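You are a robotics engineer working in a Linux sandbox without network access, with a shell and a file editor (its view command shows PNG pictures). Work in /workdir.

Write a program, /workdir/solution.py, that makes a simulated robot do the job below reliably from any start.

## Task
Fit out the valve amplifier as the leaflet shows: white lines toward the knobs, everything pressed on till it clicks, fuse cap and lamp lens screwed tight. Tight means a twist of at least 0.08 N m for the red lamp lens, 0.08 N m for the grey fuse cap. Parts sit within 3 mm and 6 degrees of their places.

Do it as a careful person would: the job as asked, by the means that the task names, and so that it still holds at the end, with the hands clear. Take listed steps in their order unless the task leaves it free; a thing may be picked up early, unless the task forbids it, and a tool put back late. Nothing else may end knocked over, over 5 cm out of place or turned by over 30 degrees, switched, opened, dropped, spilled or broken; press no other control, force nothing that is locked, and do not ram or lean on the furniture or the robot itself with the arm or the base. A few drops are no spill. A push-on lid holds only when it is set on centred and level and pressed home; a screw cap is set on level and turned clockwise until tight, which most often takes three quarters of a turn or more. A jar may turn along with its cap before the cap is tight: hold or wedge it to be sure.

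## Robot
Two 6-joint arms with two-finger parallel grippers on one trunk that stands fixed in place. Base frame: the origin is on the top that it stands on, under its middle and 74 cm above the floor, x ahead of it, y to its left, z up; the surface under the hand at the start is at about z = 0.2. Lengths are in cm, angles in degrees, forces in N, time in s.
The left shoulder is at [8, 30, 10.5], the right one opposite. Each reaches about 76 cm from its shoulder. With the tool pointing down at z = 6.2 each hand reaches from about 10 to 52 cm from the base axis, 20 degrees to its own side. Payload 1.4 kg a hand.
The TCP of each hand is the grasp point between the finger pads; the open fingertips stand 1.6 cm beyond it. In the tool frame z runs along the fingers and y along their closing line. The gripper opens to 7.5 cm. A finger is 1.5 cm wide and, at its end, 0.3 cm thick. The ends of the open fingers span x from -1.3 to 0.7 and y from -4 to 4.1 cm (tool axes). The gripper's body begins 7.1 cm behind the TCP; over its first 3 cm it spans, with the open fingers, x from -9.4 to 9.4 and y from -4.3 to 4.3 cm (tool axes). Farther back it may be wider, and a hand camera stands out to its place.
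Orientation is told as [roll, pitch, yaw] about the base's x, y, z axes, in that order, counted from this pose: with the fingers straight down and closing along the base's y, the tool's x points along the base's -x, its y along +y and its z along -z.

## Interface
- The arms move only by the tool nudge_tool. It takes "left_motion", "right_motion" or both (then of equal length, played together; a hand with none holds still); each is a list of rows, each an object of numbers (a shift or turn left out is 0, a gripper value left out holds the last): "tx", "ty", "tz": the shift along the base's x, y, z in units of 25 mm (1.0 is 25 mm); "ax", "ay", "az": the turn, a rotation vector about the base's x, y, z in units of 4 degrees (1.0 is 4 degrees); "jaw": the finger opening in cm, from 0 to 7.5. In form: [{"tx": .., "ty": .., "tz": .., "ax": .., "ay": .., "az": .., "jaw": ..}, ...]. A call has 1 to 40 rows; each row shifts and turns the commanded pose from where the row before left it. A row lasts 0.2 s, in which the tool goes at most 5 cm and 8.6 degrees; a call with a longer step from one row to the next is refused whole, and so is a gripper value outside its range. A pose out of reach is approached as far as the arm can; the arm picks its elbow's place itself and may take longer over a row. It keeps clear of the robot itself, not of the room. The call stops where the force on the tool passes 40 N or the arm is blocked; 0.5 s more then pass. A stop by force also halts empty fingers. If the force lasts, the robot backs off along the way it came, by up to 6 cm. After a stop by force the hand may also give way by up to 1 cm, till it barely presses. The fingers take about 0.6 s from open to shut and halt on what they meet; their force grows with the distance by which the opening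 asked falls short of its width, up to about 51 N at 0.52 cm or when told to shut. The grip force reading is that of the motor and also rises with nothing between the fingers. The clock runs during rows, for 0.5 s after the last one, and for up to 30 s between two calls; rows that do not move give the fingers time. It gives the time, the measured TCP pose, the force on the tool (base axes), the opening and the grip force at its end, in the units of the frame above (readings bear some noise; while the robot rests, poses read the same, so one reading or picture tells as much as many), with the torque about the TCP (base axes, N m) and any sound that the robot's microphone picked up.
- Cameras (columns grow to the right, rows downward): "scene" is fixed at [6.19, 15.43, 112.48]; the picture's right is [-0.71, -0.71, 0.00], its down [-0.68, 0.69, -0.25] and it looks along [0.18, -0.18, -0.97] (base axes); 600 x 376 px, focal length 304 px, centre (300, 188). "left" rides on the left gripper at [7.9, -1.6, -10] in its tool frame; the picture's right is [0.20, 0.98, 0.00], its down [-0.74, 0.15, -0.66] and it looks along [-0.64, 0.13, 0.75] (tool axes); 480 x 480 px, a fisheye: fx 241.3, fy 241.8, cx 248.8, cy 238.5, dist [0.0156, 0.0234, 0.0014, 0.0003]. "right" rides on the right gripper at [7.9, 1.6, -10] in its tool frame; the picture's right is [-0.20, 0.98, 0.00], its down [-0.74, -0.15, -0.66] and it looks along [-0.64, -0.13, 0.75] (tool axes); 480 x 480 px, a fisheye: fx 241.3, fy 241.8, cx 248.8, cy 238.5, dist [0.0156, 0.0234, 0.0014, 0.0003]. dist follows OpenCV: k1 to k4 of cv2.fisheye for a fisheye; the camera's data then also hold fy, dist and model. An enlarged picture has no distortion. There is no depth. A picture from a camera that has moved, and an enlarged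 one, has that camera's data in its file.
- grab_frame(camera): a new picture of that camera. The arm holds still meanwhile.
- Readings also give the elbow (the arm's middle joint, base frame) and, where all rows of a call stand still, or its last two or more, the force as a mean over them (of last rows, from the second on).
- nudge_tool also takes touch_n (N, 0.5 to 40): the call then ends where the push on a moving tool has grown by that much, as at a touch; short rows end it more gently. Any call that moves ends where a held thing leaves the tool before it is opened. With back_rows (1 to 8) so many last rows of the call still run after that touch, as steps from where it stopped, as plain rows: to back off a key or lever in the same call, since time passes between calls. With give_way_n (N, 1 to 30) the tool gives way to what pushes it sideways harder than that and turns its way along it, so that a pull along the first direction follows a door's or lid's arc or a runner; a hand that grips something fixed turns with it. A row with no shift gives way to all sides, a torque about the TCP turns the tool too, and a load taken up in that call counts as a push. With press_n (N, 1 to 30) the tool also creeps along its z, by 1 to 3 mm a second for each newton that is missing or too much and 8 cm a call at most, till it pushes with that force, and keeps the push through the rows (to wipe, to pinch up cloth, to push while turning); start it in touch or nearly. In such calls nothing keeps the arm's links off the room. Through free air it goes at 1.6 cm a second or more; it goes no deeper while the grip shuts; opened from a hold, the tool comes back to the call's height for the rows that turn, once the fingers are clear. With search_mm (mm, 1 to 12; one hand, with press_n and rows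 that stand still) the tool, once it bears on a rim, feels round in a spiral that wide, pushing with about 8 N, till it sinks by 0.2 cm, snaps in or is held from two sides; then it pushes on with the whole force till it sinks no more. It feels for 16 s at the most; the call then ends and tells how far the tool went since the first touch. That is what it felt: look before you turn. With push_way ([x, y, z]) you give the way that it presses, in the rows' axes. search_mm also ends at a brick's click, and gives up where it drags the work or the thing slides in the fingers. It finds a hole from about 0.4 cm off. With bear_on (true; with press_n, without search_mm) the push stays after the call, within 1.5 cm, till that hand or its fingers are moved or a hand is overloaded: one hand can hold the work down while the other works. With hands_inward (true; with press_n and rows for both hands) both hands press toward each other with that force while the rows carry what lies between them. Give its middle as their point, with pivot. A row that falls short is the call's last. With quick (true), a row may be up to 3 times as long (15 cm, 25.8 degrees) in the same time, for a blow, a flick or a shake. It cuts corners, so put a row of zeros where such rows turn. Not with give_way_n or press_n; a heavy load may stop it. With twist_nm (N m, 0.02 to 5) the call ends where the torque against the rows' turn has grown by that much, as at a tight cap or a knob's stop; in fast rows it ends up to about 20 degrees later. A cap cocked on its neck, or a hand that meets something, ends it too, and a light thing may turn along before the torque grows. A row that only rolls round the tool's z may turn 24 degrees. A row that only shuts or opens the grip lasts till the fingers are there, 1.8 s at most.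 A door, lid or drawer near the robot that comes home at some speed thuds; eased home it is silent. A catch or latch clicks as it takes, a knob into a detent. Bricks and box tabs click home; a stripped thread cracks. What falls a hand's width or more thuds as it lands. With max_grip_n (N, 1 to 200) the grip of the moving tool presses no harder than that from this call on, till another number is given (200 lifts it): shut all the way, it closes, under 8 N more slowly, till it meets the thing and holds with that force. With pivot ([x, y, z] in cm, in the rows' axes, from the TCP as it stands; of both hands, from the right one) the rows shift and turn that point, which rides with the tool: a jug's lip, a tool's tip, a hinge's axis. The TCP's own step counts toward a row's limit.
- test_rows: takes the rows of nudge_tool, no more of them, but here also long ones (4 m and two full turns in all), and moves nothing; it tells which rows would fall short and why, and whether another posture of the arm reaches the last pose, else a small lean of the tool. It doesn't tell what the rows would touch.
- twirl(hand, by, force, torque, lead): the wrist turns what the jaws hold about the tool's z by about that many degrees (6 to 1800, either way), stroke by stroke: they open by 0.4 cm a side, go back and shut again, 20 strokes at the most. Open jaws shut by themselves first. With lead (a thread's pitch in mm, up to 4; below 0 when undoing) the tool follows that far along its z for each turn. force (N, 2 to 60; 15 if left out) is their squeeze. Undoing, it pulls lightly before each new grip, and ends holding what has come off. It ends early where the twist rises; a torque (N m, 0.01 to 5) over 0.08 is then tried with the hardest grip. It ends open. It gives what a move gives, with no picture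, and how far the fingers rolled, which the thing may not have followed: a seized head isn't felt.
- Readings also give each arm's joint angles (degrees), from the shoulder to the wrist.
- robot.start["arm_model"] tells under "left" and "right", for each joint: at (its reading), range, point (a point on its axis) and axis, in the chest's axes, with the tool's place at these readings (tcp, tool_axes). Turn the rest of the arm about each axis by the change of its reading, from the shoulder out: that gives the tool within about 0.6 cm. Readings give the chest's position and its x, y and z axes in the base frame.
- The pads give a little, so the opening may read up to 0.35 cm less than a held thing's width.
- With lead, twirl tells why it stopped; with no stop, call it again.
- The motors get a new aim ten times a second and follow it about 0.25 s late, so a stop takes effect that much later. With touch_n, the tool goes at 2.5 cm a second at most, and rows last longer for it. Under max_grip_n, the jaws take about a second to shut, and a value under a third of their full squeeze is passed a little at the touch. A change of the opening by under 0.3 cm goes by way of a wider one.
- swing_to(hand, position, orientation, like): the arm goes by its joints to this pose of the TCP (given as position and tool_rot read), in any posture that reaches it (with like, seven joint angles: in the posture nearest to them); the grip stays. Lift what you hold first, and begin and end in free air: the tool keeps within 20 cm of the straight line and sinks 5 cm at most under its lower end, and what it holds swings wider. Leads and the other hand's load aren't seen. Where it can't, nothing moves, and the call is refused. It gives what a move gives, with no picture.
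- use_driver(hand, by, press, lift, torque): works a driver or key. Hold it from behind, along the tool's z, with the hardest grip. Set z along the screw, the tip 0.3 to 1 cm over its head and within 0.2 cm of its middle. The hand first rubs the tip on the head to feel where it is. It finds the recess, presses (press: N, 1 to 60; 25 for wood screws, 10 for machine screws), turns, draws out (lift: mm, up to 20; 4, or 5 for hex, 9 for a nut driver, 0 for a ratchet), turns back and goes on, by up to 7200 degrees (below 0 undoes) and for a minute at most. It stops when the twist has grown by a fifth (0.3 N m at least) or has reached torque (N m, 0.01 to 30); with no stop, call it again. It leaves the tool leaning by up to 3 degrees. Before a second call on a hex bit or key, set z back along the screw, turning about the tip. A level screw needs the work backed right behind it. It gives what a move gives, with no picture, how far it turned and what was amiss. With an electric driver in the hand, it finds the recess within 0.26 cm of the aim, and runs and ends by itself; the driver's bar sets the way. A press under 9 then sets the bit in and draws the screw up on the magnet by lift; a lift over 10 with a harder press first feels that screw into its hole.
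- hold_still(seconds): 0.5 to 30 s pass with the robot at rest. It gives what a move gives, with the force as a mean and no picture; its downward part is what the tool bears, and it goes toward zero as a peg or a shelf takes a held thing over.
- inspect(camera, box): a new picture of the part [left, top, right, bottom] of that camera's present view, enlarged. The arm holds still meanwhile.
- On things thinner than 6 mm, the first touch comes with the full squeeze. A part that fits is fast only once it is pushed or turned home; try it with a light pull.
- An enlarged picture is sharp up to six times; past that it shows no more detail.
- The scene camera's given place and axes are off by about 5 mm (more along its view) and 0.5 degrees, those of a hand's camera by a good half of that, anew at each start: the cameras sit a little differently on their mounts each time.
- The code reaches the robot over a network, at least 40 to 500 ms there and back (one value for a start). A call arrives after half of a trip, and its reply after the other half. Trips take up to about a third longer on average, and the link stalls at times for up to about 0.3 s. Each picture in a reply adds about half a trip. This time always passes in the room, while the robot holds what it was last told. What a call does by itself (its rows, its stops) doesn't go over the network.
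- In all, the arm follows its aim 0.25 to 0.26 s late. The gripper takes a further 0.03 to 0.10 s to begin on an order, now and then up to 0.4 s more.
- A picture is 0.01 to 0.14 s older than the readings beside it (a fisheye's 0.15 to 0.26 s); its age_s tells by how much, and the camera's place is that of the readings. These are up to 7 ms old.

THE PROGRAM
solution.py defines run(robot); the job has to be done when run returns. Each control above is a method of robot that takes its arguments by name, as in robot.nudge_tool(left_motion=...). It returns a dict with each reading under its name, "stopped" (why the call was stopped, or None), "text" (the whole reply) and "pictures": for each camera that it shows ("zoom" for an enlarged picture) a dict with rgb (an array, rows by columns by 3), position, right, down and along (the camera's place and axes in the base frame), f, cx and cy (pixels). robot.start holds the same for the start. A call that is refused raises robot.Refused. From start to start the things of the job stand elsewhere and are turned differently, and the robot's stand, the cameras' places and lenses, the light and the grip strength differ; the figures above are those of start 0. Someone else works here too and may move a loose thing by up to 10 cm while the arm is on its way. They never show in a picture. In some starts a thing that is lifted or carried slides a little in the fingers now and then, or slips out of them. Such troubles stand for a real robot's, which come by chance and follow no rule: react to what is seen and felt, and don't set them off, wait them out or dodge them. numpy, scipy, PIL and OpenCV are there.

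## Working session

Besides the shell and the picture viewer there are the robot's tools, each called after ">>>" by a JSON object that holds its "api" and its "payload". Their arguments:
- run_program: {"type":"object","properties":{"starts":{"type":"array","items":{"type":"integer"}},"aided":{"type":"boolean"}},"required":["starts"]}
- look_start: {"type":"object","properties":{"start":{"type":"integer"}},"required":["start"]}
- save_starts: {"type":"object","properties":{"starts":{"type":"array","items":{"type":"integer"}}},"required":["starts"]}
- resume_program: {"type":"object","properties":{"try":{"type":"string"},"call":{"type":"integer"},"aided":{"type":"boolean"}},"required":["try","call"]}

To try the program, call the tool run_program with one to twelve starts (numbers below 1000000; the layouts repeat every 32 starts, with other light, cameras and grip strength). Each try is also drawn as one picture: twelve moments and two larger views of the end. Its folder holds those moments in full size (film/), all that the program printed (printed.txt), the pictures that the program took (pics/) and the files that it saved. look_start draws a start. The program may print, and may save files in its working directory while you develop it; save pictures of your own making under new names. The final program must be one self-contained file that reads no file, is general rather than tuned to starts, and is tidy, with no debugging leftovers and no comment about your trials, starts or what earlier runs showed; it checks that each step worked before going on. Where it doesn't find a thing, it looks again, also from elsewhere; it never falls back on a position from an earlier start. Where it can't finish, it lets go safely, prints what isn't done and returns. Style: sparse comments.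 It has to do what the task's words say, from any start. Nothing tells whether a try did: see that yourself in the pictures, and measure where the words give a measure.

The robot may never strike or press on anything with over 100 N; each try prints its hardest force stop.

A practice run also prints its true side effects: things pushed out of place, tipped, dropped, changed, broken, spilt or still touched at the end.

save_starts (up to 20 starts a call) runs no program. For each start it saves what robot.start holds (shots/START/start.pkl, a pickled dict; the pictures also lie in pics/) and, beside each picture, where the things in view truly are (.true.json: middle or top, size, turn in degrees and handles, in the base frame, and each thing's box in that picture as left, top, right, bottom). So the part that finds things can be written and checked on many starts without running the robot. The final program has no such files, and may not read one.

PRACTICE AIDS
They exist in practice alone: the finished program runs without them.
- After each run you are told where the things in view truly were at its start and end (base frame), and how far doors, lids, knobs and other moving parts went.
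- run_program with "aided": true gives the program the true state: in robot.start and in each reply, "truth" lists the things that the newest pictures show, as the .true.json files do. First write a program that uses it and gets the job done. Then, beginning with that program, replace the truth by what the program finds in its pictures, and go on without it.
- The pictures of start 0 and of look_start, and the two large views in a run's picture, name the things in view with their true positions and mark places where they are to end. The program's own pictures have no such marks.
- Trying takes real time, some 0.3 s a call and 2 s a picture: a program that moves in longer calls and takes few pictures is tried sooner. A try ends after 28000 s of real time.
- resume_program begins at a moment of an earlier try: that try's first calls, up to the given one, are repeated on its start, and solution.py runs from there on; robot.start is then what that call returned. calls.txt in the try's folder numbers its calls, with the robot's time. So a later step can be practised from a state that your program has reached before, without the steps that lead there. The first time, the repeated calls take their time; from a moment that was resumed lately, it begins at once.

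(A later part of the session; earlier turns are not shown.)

```bash
cd /workdir && ls && wc -l src/*.py exp/*.py tools/* && cat mk.sh && cat src/kin.py src/cam.py
```

```text
exp
mk.sh
pics
runs
shots
solution.py
src
start0
tools
   221 src/arm.py
    82 src/bench.py
    84 src/cam.py
   117 src/kin.py
    40 src/parts.py
   111 src/room.py
    56 src/route.py
   153 src/shape.py
    33 exp/base.py
    23 exp/dev.py
    29 exp/e1.py
    19 exp/e2.py
    30 exp/e3.py
    21 exp/e4.py
    35 exp/e5.py
    69 exp/e6.py
   128 exp/e7.py
   107 exp/e8.py
    40 exp/r10.py
    40 exp/r11.py
    14 exp/r6.py
    14 exp/r7.py
    43 exp/r8.py
    15 exp/r9.py
    21 exp/shapes0.py
    42 tools/bundle.py
    25 tools/bundle0.py
    27 tools/bundle2.py
    36 tools/bundle3.py
    37 tools/fitarm.py
    43 tools/fitarm2.py
    24 tools/fitarm3.py
    19 tools/fitarm4.py
    22 tools/fitclose.py
    11 tools/fix.py
    29 tools/fix2.py
    19 tools/lay.py
     1 tools/lg.sh
    31 tools/maps.py
    14 tools/mont.py
    49 tools/pnp0.py
     1 tools/yc.py
  1975 total
cat src/kin.py src/cam.py src/bench.py src/room.py src/shape.py src/arm.py src/route.py src/parts.py exp/shapes0.py exp/dev.py exp/e6.py exp/e7.py exp/e8.py > /tmp/lib1.py; cat /tmp/lib1.py $1 > solution.py; python3 -c "import ast;ast.parse(open('solution.py').read())"
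import math
import numpy as np
import cv2
from scipy.linalg import block_diag
from scipy.optimize import least_squares
from scipy.spatial.transform import Rotation

UP = np.array([0.0, 0.0, 1.0])
TOOL_DOWN = np.diag([-1.0, 1.0, -1.0])
SIDE = {"left": 1.0, "right": -1.0}
UPPER, FORE, WRIST, ELBOW_KINK = 26.39, 25.23, 7.39, 13.78
HAND = np.array([4.40, 0.0, 16.63])
SHOULDER_X, SHOULDER_Y, SHOULDER_Z, SHOULDER_OUT = 6.0, 30.0, 10.5, 2.0


def unit(v):
    v = np.asarray(v, float)
    return v / (np.linalg.norm(v, axis=-1, keepdims=True) + 1e-12)


def rot(v):
    """Rotation matrix of a rotation vector in degrees."""
    return Rotation.from_rotvec(np.radians(v)).as_matrix()


def rotvec(R):
    return np.degrees(Rotation.from_matrix(R).as_rotvec())


def pose(R=None, p=(0, 0, 0)):
    T = np.eye(4)
    if R is not None:
        T[:3, :3] = R
    T[:3, 3] = p
    return T


def inv(T):
    return pose(T[:3, :3].T, -T[:3, :3].T @ T[:3, 3])


def apply(T, P):
    return np.asarray(P, float) @ T[:3, :3].T + T[:3, 3]


def limits(hand):
    turn = (-173, 148) if hand == "left" else (-148, 173)
    return np.array([turn, (-88, 118), (2, 175), (-88, 88), (-88, 88), (-118, 118)], float)


def from_reading(hand, j):
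    s = SIDE[hand]
    return np.array([-s * j[0], j[1], j[3], j[4], s * (j[5] - 90), s * j[6]])


def to_reading(hand, q):
    s = SIDE[hand]
    return [float(v) for v in (-s * q[0], q[1], 0, q[2], q[3], 90 + s * q[4], s * q[5])]


def spin(axis, deg):
    a = np.radians(deg)
    c, s = np.cos(a), np.sin(a)
    R = np.zeros(np.shape(a) + (3, 3))
    i, j = (axis + 1) % 3, (axis + 2) % 3
    R[..., axis, axis] = 1
    R[..., i, i] = R[..., j, j] = c
    R[..., j, i], R[..., i, j] = s, -s
    return R


def chain(hand, q):
    """Tool pose and the shoulder, elbow, wrist and hand joints for joint angles (..., 6)."""
    q = np.asarray(q, float)
    A = spin(2, q[..., 0])
    shoulder = np.array([SHOULDER_X, SIDE[hand] * SHOULDER_Y, SHOULDER_Z]) + SHOULDER_OUT * A[..., 0]
    elbow = shoulder + UPPER * (A @ spin(1, q[..., 1]))[..., 2]
    wrist = elbow + FORE * (A @ spin(1, q[..., 1] + q[..., 2] - ELBOW_KINK))[..., 2]
    B = A @ spin(1, q[..., 1] + q[..., 2] + q[..., 3] - 180)
    knuckle = wrist - WRIST * B[..., 2]
    R = B @ spin(0, q[..., 4]) @ spin(2, q[..., 5]) @ TOOL_DOWN
    T = np.zeros(q.shape[:-1] + (4, 4))
    T[..., :3, :3], T[..., :3, 3], T[..., 3, 3] = R, knuckle + R @ HAND, 1
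    return T, np.stack([shoulder, elbow, wrist, knuckle], -2)


def fk(hand, q):
    return chain(hand, q)[0]


def ik(hand, T):
    """Joint angles for tool poses (..., 4, 4) and the margin to the nearest joint limit."""
    R, p = T[..., :3, :3], T[..., :3, 3]
    k = p - R @ HAND - np.array([SHOULDER_X, SIDE[hand] * SHOULDER_Y, SHOULDER_Z])
    a = np.degrees(np.arctan2(k[..., 1], k[..., 0]))
    M = spin(2, -a) @ R @ TOOL_DOWN
    side = np.degrees(np.arcsin(np.clip(-M[..., 1, 2], -1, 1)))
    pitch = np.arctan2(M[..., 0, 2], M[..., 2, 2])
    roll = np.degrees(np.arctan2(M[..., 1, 0], M[..., 1, 1]))
    r = np.hypot(k[..., 0], k[..., 1]) - SHOULDER_OUT + WRIST * np.sin(pitch)
    z = k[..., 2] + WRIST * np.cos(pitch)
    c = (r * r + z * z - UPPER ** 2 - FORE ** 2) / (2 * UPPER * FORE)
    bend = np.arccos(np.clip(c, -1, 1))
    q1 = np.degrees(np.arctan2(r, z) - np.arctan2(FORE * np.sin(bend), UPPER + FORE * np.cos(bend)))
    q2 = np.degrees(bend) + ELBOW_KINK
    q = np.stack([a, q1, q2, np.degrees(pitch) + 180 - q1 - q2, side, roll], -1)
    lim = limits(hand)
    margin = np.minimum(q - lim[:, 0], lim[:, 1] - q).min(-1)
    margin = np.minimum(margin, np.where(c < 1, np.degrees(bend) - 15, -15 - 100 * (c - 1)))
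    return q, margin


def jacobian(hand, q, point=(0, 0, 0)):
    """Shift (cm) of a tool point and turn (degrees) per degree of each joint."""
    T = fk(hand, q + np.r_[np.eye(6), -np.eye(6)] * 0.05)
    p = T[:, :3, :3] @ np.asarray(point, float) + T[:, :3, 3]
    return np.r_[(p[:6] - p[6:]).T, rotvec(T[:6, :3, :3] @ T[6:, :3, :3].transpose(0, 2, 1)).T] * 10


class View:
    """A picture with its lens and the pose of its camera."""

    def __init__(self, pic, T=None):
        self.rgb = pic["rgb"]
        self.f = np.array([pic["f"], pic.get("fy", pic["f"])], float)
        self.c = np.array([pic["cx"], pic["cy"]], float) - 0.5
        self.dist = np.array(pic["dist"], float) if pic.get("model") == "fisheye" else None
        u, _, vt = np.linalg.svd(np.c_[pic["right"], pic["down"], pic["along"]])
        self.told = pose(u @ vt, pic["position"])
        self.T = self.told if T is None else T
        self.blurs, self.screens, self.doubt = {}, [], 0.12

    @property
    def eye(self):
        return self.T[:3, 3]

    def bend(self, th):
        return th * (1 + np.polyval(np.r_[self.dist[::-1], 0], th * th))

    def project(self, P, T=None):
        T = self.T if T is None else T
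        p = (np.asarray(P, float) - T[:3, 3]) @ T[:3, :3]
        if self.dist is None:
            return self.c + self.f * p[..., :2] / np.maximum(p[..., 2:], 1e-3)
        r = np.hypot(p[..., :1], p[..., 1:2]) + 1e-9
        return self.c + self.f * p[..., :2] * self.bend(np.arctan2(r, p[..., 2:])) / r

    def ray(self, uv):
        m = (np.asarray(uv, float) - self.c) / self.f
        if self.dist is None:
            d = unit(np.concatenate([m, np.ones_like(m[..., :1])], -1))
        else:
            r = np.linalg.norm(m, axis=-1, keepdims=True) + 1e-9
            grid = np.linspace(0, 1.7, 400)
            th = np.interp(r, self.bend(grid), grid)
            d = np.concatenate([m / r * np.sin(th), np.cos(th)], -1)
        return d @ self.T[:3, :3].T

    def on_plane(self, uv, z):
        d = self.ray(uv)
        return self.eye + d * (z - self.eye[2]) / d[..., 2:]

    def inside(self, uv, edge=1):
        h, w = self.rgb.shape[:2]
        ok = (uv[..., 0] >= edge) & (uv[..., 0] <= w - 1 - edge) & (uv[..., 1] >= edge) & (uv[..., 1] <= h - 1 - edge)
        if self.dist is not None:
            ok &= np.linalg.norm((uv - self.c) / self.f, axis=-1) < 1.08
        return ok

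    def read(self, uv, image=None):
        image = self.rgb if image is None else image
        flat = np.clip(uv, -1e4, 1e4).reshape(-1, 2).astype(np.float32)
        n = len(flat)
        grid = np.resize(flat, (max(1, -(-n // 512)), 512, 2))
        out = cv2.remap(image, grid, None, cv2.INTER_LINEAR, borderMode=cv2.BORDER_REPLICATE)
        return out.reshape((-1,) + image.shape[2:])[:n].reshape(uv.shape[:-1] + image.shape[2:])

    def scale(self, place):
        """Pixels to a centimetre at a place."""
        return self.f[0] / np.linalg.norm(place - self.eye, axis=-1)

    def blurred(self, blur):
        """The picture blurred by about so many pixels, with its black lifted."""
        level = int(np.clip(round(2 * math.log2(max(blur, 0.7))), -1, 6))
        if level not in self.blurs:
            self.blurs[level] = cv2.GaussianBlur(self.rgb.astype(np.float32), (0, 0), 2 ** (level / 2)) + 12
        return self.blurs[level]

    def sees(self, P):
        """Which points lie in the picture with none of the known solids before them."""
        flat = P.reshape(-1, 3)
        ok = self.inside(self.project(flat), 3)
        for solid in self.screens:
            if ok.any():
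                ok[ok] = ~solid.hides(flat[ok], self.eye)
        return ok.reshape(P.shape[:-1])


def nudged(T, x):
    """T shifted by x[:3] (cm) and turned about its own origin by x[3:] (degrees), in world axes."""
    return pose(rot(x[3:6]) @ T[:3, :3], T[:3, 3] + x[:3])
```

```bash
cd /workdir && cat src/bench.py src/room.py src/shape.py
```

```text
# All places are told in the bench frame: on the table under the middle of the chassis, knobs toward -x.
MAT, DECK, SOCKET_TOP, RACK_TOP = 0.2, 6.25, 7.75, 2.0
SOCKETS = np.array([(x, y, SOCKET_TOP) for x, y in
                    ((0.8, 12.6), (0.8, 6.6), (0.8, 0.2), (0.8, -6.4), (0.8, -12.6), (7.8, 3.0), (7.8, -3.0))])


def lattice(centre, half, step):
    """A level grid of points; rows run along x, columns along y."""
    gx, gy = (np.arange(-round(h / step), round(h / step) + 1) * step for h in np.broadcast_to(half, 2))
    return np.stack(np.meshgrid(gx, gy, [0.0], indexing="ij"), -1)[:, :, 0] + centre


def peak(score):
    """Offset of a map's highest point from the map's middle, in cells, and its height."""
    at = np.array(np.unravel_index(score.argmax(), score.shape))
    fine = np.zeros(2)
    if (at > 0).all() and (at < np.array(score.shape) - 1).all():
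        for k, line in enumerate((score[at[0] - 1:at[0] + 2, at[1]], score[at[0], at[1] - 1:at[1] + 2])):
            fine[k] = 0.5 * (line[0] - line[2]) / (line[0] - 2 * line[1] + line[2] - 1e-9)
    return at + fine - (np.array(score.shape) - 1) / 2, float(score.max())


def draw_socket():
    x, y, _ = np.moveaxis(lattice(0, 2.2, 0.02), -1, 0)
    r = np.hypot(x, y)
    face = np.where(r < 1.6, 1.0, 0.55)
    for a in np.radians(22.5 + 45 * np.arange(8)):
        face[np.hypot(x - 0.875 * np.cos(a), y - 0.875 * np.sin(a)) < 0.16] = 0.25
    face[(r < 0.43) | ((x < 0) & (x > -0.68) & (abs(y) < 0.16))] = 0.28
    face[(x < -1.12) & (x > -1.48) & (abs(y) < 0.1)] = 0.3
    return face.astype(np.float32)


SOCKET_FACE = draw_socket()


def match_socket(view, place, reach, step, half):
    """Pixel of the empty socket nearest to a place, and how well it matches."""
    blur = max(0.6 * step, 0.9 * np.linalg.norm(place - view.eye) / view.f[0])
    cells = (lattice(0, half, step) / 0.02 + 110).astype(np.float32)
    face = cv2.remap(cv2.GaussianBlur(SOCKET_FACE, (0, 0), blur / 0.02), cells[..., 1], cells[..., 0], cv2.INTER_LINEAR)
    seen = view.read(view.project(lattice(place, round(half / step) * step + reach, step)))[..., 1].astype(np.float32)
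    off, score = peak(cv2.matchTemplate(seen, face, cv2.TM_CCOEFF_NORMED))
    uv = view.project(place + np.r_[off * step, 0])
    return uv, score * view.inside(uv, 1.2 * view.f[0] / np.linalg.norm(place - view.eye))


def sight_sockets(view, places, reach, doubt):
    """Corrects the view's pose by the empty sockets; gives those found and their pixels."""
    first = view.T
    for reach, step, half, least in ((reach, 0.1, 2.0, 0.6), (0.8, 0.1, 1.8, 0.7), (0.25, 0.05, 1.15, 0.8)):
        uv, score = map(np.array, zip(*(match_socket(view, p, reach, step, half) for p in places)))
        ok = score > least
        if ok.sum() < 4:
            view.T = first
            return None
        pixel = step * view.f[0] / np.linalg.norm(places.mean(0) - view.eye) * min(1.0, reach / 2)
        fit = least_squares(lambda x: np.r_[(view.project(places[ok], nudged(first, x)) - uv[ok]).ravel() / pixel,
                                            x / np.repeat(doubt, 3)], np.zeros(6), loss="soft_l1")
        view.T = nudged(first, fit.x)
    ok[ok] = np.abs(fit.fun[:-6]).reshape(-1, 2).max(1) < 10
    return (places[ok], uv[ok]) if ok.sum() >= 4 else None


def guess_chassis(view):
    """Likely chassis poses in the frame of the view's pose, best first, from the pattern of pale sockets."""
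    step, middle = 0.3, view.on_plane(view.c, SOCKET_TOP)
    grid = lattice(middle, 66, step)
    uv = view.project(grid)
    grey = np.log(view.read(uv)[..., :2].mean(-1) + 10).astype(np.float32)
    r = np.linalg.norm(lattice(0, 2.7, step), axis=-1)
    disc, ring = r < 1.5, (r > 2.0) & (r < 2.7)
    spot = np.clip(cv2.filter2D(grey, -1, disc / disc.sum() - ring / ring.sum()), -0.1, 0.2) * view.inside(uv)
    found = []
    for turn in range(-60, 61, 3):
        shifts = np.round(SOCKETS @ spin(2, turn).T / step).astype(int)
        total = sum(np.roll(spot, -s[:2], (0, 1)) for s in shifts)
        off, score = peak(cv2.GaussianBlur(total, (0, 0), 1))
        found.append((score, pose(spin(2, turn), np.r_[middle[:2] + off * step, 0])))
    return [T for _, T in sorted(found, key=lambda f: -f[0])]


def behind(p, d, low, high, radius):
    """Whether the stretches from p to p + d (3, ...) pass through a cylinder about the z axis."""
    dz = np.where(np.abs(d[2]) < 1e-6, 1e-6, d[2])
    a, b = (low - p[2]) / dz, (high - p[2]) / dz
    first, last = np.maximum(np.minimum(a, b), 0), np.minimum(np.maximum(a, b), 1)
    t = np.clip(-(p[0] * d[0] + p[1] * d[1]) / (d[0] ** 2 + d[1] ** 2 + 1e-9), first, last)
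    return (first < last) & ((p[0] + t * d[0]) ** 2 + (p[1] + t * d[1]) ** 2 < radius ** 2)


class Solid:
    """A box, or with one radius a cylinder about its z axis."""

    def __init__(self, T, half):
        self.T, self.half = T.astype(np.float32), np.array(half, np.float32)
        reach = np.abs(T[:3, :3]) @ self.half[[0, -2, -1]]
        self.low, self.high = T[:3, 3] - reach, T[:3, 3] + reach

    def distance(self, P):
        p = np.abs((P - self.T[:3, 3]) @ self.T[:3, :3]).T
        d = (p if len(self.half) == 3 else np.stack([np.hypot(p[0], p[1]), p[2]])) - self.half[:, None]
        return np.sqrt((np.maximum(d, 0) ** 2).sum(0)) + np.minimum(d.max(0), 0)

    def hides(self, P, eye):
        p = ((P - self.T[:3, 3]) @ self.T[:3, :3]).T
        d = ((eye - self.T[:3, 3]) @ self.T[:3, :3])[:, None] - p
        if len(self.half) == 2:
            return behind(p, d, -self.half[1], self.half[1], self.half[0])
        a, b = ((side * self.half[:, None] - p) / (d + 1e-9) for side in (-1, 1))
        return np.maximum(np.minimum(a, b).max(0), 0) < np.minimum(np.maximum(a, b).min(0), 1)


def box(low, high, T=np.eye(4)):
    low, high = np.array(low, float), np.array(high, float)
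    return Solid(T @ pose(p=(low + high) / 2), (high - low) / 2)


def frame(z, x=(1.0, 0.0, 0.0)):
    """Rotation with the given z axis, its x axis as near to x as can be."""
    z = unit(z)
    y = np.cross(z, x)
    y = unit(y if np.linalg.norm(y) > 1e-3 else np.cross(z, (0.3, 1.0, 0.2)))
    return np.c_[np.cross(y, z), y, z]


def rod(a, b, radius):
    a, b = np.array(a, float), np.array(b, float)
    return Solid(pose(frame(b - a), (a + b) / 2), (radius, np.linalg.norm(b - a) / 2))


def clearance(P, radii, solids, most=6.0):
    """Least distance of each set of balls (N, S, 3) from the solids."""
    P = P.astype(np.float32)
    room = np.full(len(P), most)
    low, high = (P - radii[:, None]).min(1), (P + radii[:, None]).max(1)
    for solid in solids:
        gap = np.maximum(solid.low - high, low - solid.high).max(1)
        near = np.flatnonzero((gap < room) & (room > -1))
        if len(near):
            d = solid.distance(P[near].reshape(-1, 3)).reshape(len(near), -1) - radii
            room[near] = np.minimum(room[near], d.min(1))
    return room


FINGER = np.array([(x, r, z, r) for z, r, xs in (
    (1.4, 0.2, (-0.8, -0.2, 0.4)), (0.7, 0.27, (-1.35, -0.5, 0.35)), (0.0, 0.35, (-2.0, -0.9, 0.25)),
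    (-1.0, 0.55, (-2.7, -1.3, 0.1)), (-2.2, 0.8, (-3.5, -1.8, -0.1)), (-3.8, 1.25, (-5.0, -2.8, -0.6)),
    (-5.6, 1.5, (-8.3, -6.0, -3.4, -0.8))) for x in xs])
PALM = np.array([(x, y, -7.6, 1.7) for x in (-8.2, -5.6, -3.1, -0.5) for y in (-3.1, 0.0, 3.1)]
                + [(-4.4, 0, -11, 3.5), (-4.4, 0, -14, 3.5), (-4.4, 0, -17, 4.6), (-8.5, 0, -10, 1.9)])
BOOM = np.array([(8.5, 1.7, -10.9, 2.1), (5.8, 1.3, -10.8, 1.1), (3.4, 1.0, -10.6, 1.1), (1.0, 0.6, -10.4, 1.1)])


def hand_balls(hand, jaw):
    """Balls (x, y, z, radius) that fill the gripper and its camera, in the tool frame."""
    finger = FINGER + (0, jaw / 2, 0, 0)
    return np.r_[finger, finger * (1, -1, 1, 1), PALM, BOOM * (1, -SIDE[hand], 1, 1)]


def link_balls(joints):
    """Balls along the upper arm and forearm, from the joints that chain() gives."""
    shares = np.array([(0.35, 0.65, 0, 0), (0, 1, 0, 0), (0, 0.75, 0.25, 0), (0, 0.5, 0.5, 0), (0, 0.25, 0.75, 0),
                       (0, 0, 1, 0), (0, 0, 0.5, 0.5)])
    return shares @ joints, np.array([4.5, 7.0, 6.5, 5.5, 5.0, 5.0, 6.0])


def chassis_solids(T):
    solids = [box((-11.5, -16, 0), (11.5, 16, DECK), T)]
    for s in (1, -1):
        solids += [box((5.5, 11 * s - 4.2, DECK), (10.5, 11 * s + 4.2, 13.2), T),
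                   box((4.2, 11 * s - 3.3, DECK), (11.6, 11 * s + 3.3, 12.3), T)]
    return solids


def leaflet_solids(front, left, right):
    slope = spin(1, 34.5)
    middle = np.array([front + 1.3, (left + right) / 2, 7.0]) + slope @ (3.0, 0, 16.5)
    return [box((front, right, 0), (front + 21, left, 7.0)), Solid(pose(slope, middle), (3.2, (left - right) / 2 - 1.2, 17.5))]


def bench_solids(base):
    """The leaflet, the neighbouring workplaces and the robot's own stand."""
    solids = leaflet_solids(15.8, 22.8, -22.8) + leaflet_solids(15.5, 88, 44.6) + leaflet_solids(2.5, -53.5, -90)
    solids += [box((-12.5, 38.6, 0), (6.5, 57, 1.6)), box((9, 40.5, 0), (13, 56, 3.0)), box((-12, 57, 0), (11, 76, 5.6)),
               box((-30, -95, 0), (2, -60, 9))]
    for s in (1, -1):
        solids += [box((2.4, 30 * s - 10.1, 0), (9.6, 30 * s + 10.1, 1.0), base),
                   rod(apply(base, (6, 30 * s, 0)), apply(base, (6, 30 * s, 7)), 4.6),
                   rod(apply(base, (6, 30 * s, 7)), apply(base, (6, 30 * s, 14.5)), 6.2)]
    return solids + [rod(apply(base, (0, 0, 0)), apply(base, (0, 0, 3)), 5.3), box((-25, -3, 0), (3, 3, 60), base)]


class Shape:
    """A round thing as a camera sees it; s runs along its axis.

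    rings are (s, radius, weight), flanks (weight, s, radius, s, radius, ...), opaque stretches (s, s, radius)."""

    def __init__(self, rings, flanks, opaque):
        self.rings, self.flanks, self.opaque = rings, flanks, opaque
        self.tables = {}

    def table(self, spacing):
        if spacing not in self.tables:
            rows = []
            for s, r, weight in self.rings:
                count = max(6, round(2 * math.pi * r / spacing))
                rows += [(s, r, 2 * math.pi * (k + 0.5) / count, 0, 0, weight) for k in range(count)]
            for weight, *line in self.flanks:
                s, r = np.array(line, float).reshape(-1, 2).T
                run = np.r_[0, np.cumsum(np.hypot(np.diff(s), np.diff(r)))]
                count = max(1, round(run[-1] / spacing))
                for at in (np.arange(count) + 0.5) / count * run[-1]:
                    slope = (np.diff(r) / np.diff(s))[np.searchsorted(run, at) - 1]
                    rows += [(np.interp(at, run, s), np.interp(at, run, r), 0, slope, side, weight) for side in (1, -1)]
            self.tables[spacing] = np.array(rows, np.float32).T
        return self.tables[spacing]

    def hidden(self, p, d):
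        return np.any([behind(p, d, a + 0.03, b - 0.03, r - 0.04) for a, b, r in self.opaque], 0)

    def outline(self, foot, axis, eye, spacing):
        """For N poses: points on the visible edges, the directions across these edges, and weights."""
        s, r, angle, slope, side, weight = self.table(spacing)
        R, out, high = facing(foot, axis, eye)
        graze = (r + slope * (high - s)) / out
        cos = np.where(side == 0, np.cos(angle), np.clip(graze, -1, 1))
        sin = np.where(side == 0, np.sin(angle), side * np.sqrt(1 - cos * cos))
        p = np.stack([r * cos, r * sin, s + 0 * cos])
        d = np.stack([out - p[0], -p[1], high - p[2]])
        across = np.stack([cos, sin, np.where(side == 0, -(cos * d[0] + sin * d[1]) / (d[2] + 1e-6), -slope)], -1)
        weight = weight * ((side == 0) | (np.abs(graze) < 1)) * ~self.hidden(p, d)
        return foot[:, None] + np.moveaxis(p, 0, -1) @ R, unit(across) @ R, weight


class Cluster:
    """Several shapes that stand at fixed offsets from one foot."""

    def __init__(self, members):
        self.members = members

    def outline(self, foot, axis, eye, spacing):
        outlines = [shape.outline(foot + offset, axis, eye, spacing) for shape, offset in self.members]
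        return [np.concatenate(each, 1) for each in zip(*outlines)]


def near(T, shift, turn):
    """What is known of a pose that lies within about so many cm and degrees of T."""
    doubt = np.r_[np.broadcast_to(shift, 3), np.broadcast_to(turn, 3)]
    return lambda X: difference(T, X) / doubt


def facing(foot, axis, eye):
    """Axes (as rows) of round things with x toward the eye, and the eye's distance from and along each axis."""
    high = ((eye - foot) * axis).sum(-1, keepdims=True)
    x = eye - foot - high * axis + 1e-6
    out = np.linalg.norm(x, axis=-1, keepdims=True)
    return np.stack([x / out, np.cross(axis, x / out), axis], 1), out, high


def edge_profiles(view, P, across, step, span):
    """The change of colour at each of 2 * span + 1 steps across an outline."""
    uv = view.project(P)
    ahead = view.project(P + across * step) - uv
    aside = view.project(P + np.cross(across, unit(view.eye - P)) * step) - uv
    pixels = step * view.scale(P.mean(0))
    grid = (uv[:, None, None] + ahead[:, None, None] * np.arange(-span - 1, span + 2)[:, None, None]
            + aside[:, None, None] * np.array([-1, 0, 1])[:, None] * max(1.5, 2 / pixels))
    tone = view.read(grid, view.blurred(0.7 * pixels)).mean(2)
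    return np.linalg.norm((tone[:, 2:] - tone[:, :-2]) / tone.mean(1, keepdims=True), axis=-1) / min(1.0, pixels)


def align(shape, views, T, known, reaches, spacing=0.2):
    """Moves a shape's pose onto the edges in the views; known(T) is what else is known, as weighted misfits.

    Each view may be off by its doubt. Returns the pose and the share of the outline that lies on edges."""
    rng = np.random.default_rng(0)
    span, size, share = 10, 6 + 3 * len(views), 0.0
    doubt = np.repeat([view.doubt for view in views], 3)
    shifts = np.zeros(size - 6)
    for reach in reaches:
        J, rises, weights = [], [], []
        for k, view in enumerate(views):
            P, across, weight = (a[0] for a in shape.outline(T[None, :3, 3], T[None, :3, 2], view.eye, spacing))
            ok = (weight > 0) & view.sees(P)
            if ok.sum() > 5:
                P, across = P[ok], across[ok]
                step = max(reach / span, 0.4 / view.scale(P.mean(0)))
                rises.append(edge_profiles(view, P + shifts[3 * k:3 * k + 3], across, step, span))
                J.append(np.c_[across, np.radians(np.cross(P - T[:3, 3], across)), np.kron(np.eye(len(views))[k], across)] / step)
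                weights.append(weight[ok])
        if not J:
            return T, 0.0
        J, rise, weight = np.concatenate(J), np.concatenate(rises), np.concatenate(weights)
        before, mid, after, rows = rise[:, :-2], rise[:, 1:-1], rise[:, 2:], np.arange(len(J))
        crest = (mid >= before) & (mid > after)
        at = np.arange(1 - span, span) + crest * 0.5 * (before - after) / (before - 2 * mid + after - 1e-9)
        strength = crest * mid / (0.5 * mid + 0.5 * mid.max(1, keepdims=True) + 0.04)
        miss = known(T)
        K = np.stack([known(nudged(T, d)) - miss for d in np.eye(6) * 0.01], 1) / 0.01
        K, miss = block_diag(K, np.diag(1 / doubt)), np.r_[miss, shifts / doubt]
        damping = (J.T @ J / len(J) + np.eye(size) * 0.1) / span ** 2
        spread = np.linalg.inv(K.T @ K + 8 * damping)
        x = -spread @ K.T @ miss
        if reach > 0.15:
            grid = np.arange(-span, span + 0.1, 0.5)
            gain = (strength[:, :, None] * np.exp(-0.5 * ((at[:, :, None] - grid) / 1.4) ** 2)).max(1)
            gain[:, [0, -1]] = 0
            for _ in range(6):
                tries = x + rng.normal(size=(250, size)) @ np.linalg.cholesky(spread).T
                tries[0] = x
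                cell = np.clip(np.rint((tries @ J.T + span) * 2), 0, len(grid) - 1).astype(int)
                score = gain[rows, cell] @ weight - 0.5 * ((tries @ K.T + miss) ** 2).sum(1)
                best = tries[np.argsort(-score)[:20]]
                x, spread = best[:8].mean(0), 0.4 * spread + 0.6 * np.cov(best.T)
        for width in (2.5, 2.0, 1.5, 1.2, 1.2):
            pull = strength * np.exp(-0.5 * ((at - (J @ x)[:, None]) / width) ** 2)
            aim, trust = at[rows, pull.argmax(1)], pull.max(1) * weight
            x = np.linalg.solve(0.3 * (J.T * trust) @ J + K.T @ K + damping, 0.3 * (J.T * trust) @ aim - K.T @ miss)
        T, shifts, share = nudged(T, x), shifts + x[6:], trust.sum() / weight.sum()
    return T, share


def white_line(kind, views, T):
    """The turn about its axis that brings a pose's x onto the part's white line, or None."""
    low, high, radius = kind.line
    angle, s = np.meshgrid(np.radians(np.arange(360)), np.linspace(low, high, 24), indexing="ij")
    p = np.stack([radius * np.cos(angle), radius * np.sin(angle), s])
    P, half = apply(T, np.moveaxis(p, 0, -1)), round(math.degrees(0.18 / radius))
    best, turn = 0.0, None
    for view in views:
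        d = apply(inv(T), view.eye)[:, None, None] - p
        square = (d[0] * p[0] + d[1] * p[1]) / np.hypot(d[0], d[1]) / radius
        seen = (square > 0.25) & ~kind.shape.hidden(p, d) & view.sees(P)
        tone = np.log(view.read(view.project(P), view.blurred(0.7)).min(-1))
        rise = (np.roll(tone, -4, 0) - np.roll(tone, 4, 0)) * (np.roll(seen, -4, 0) & np.roll(seen, 4, 0))
        rise = rise.sum(1) / np.maximum((rise != 0).sum(1), 5)
        score = np.sqrt(np.maximum(np.roll(rise, half), 0) * np.maximum(-np.roll(rise, -half), 0))
        top = score.argmax()
        if score[top] > 0.4 and score[top] * square[top, 0] > best:
            around = np.arange(-5, 6)
            pull = np.maximum(score[(top + around) % 360] - 0.6 * score[top], 0)
            best, turn = score[top] * square[top, 0], (top + pull @ around / pull.sum() + 180) % 360 - 180
    return turn
```

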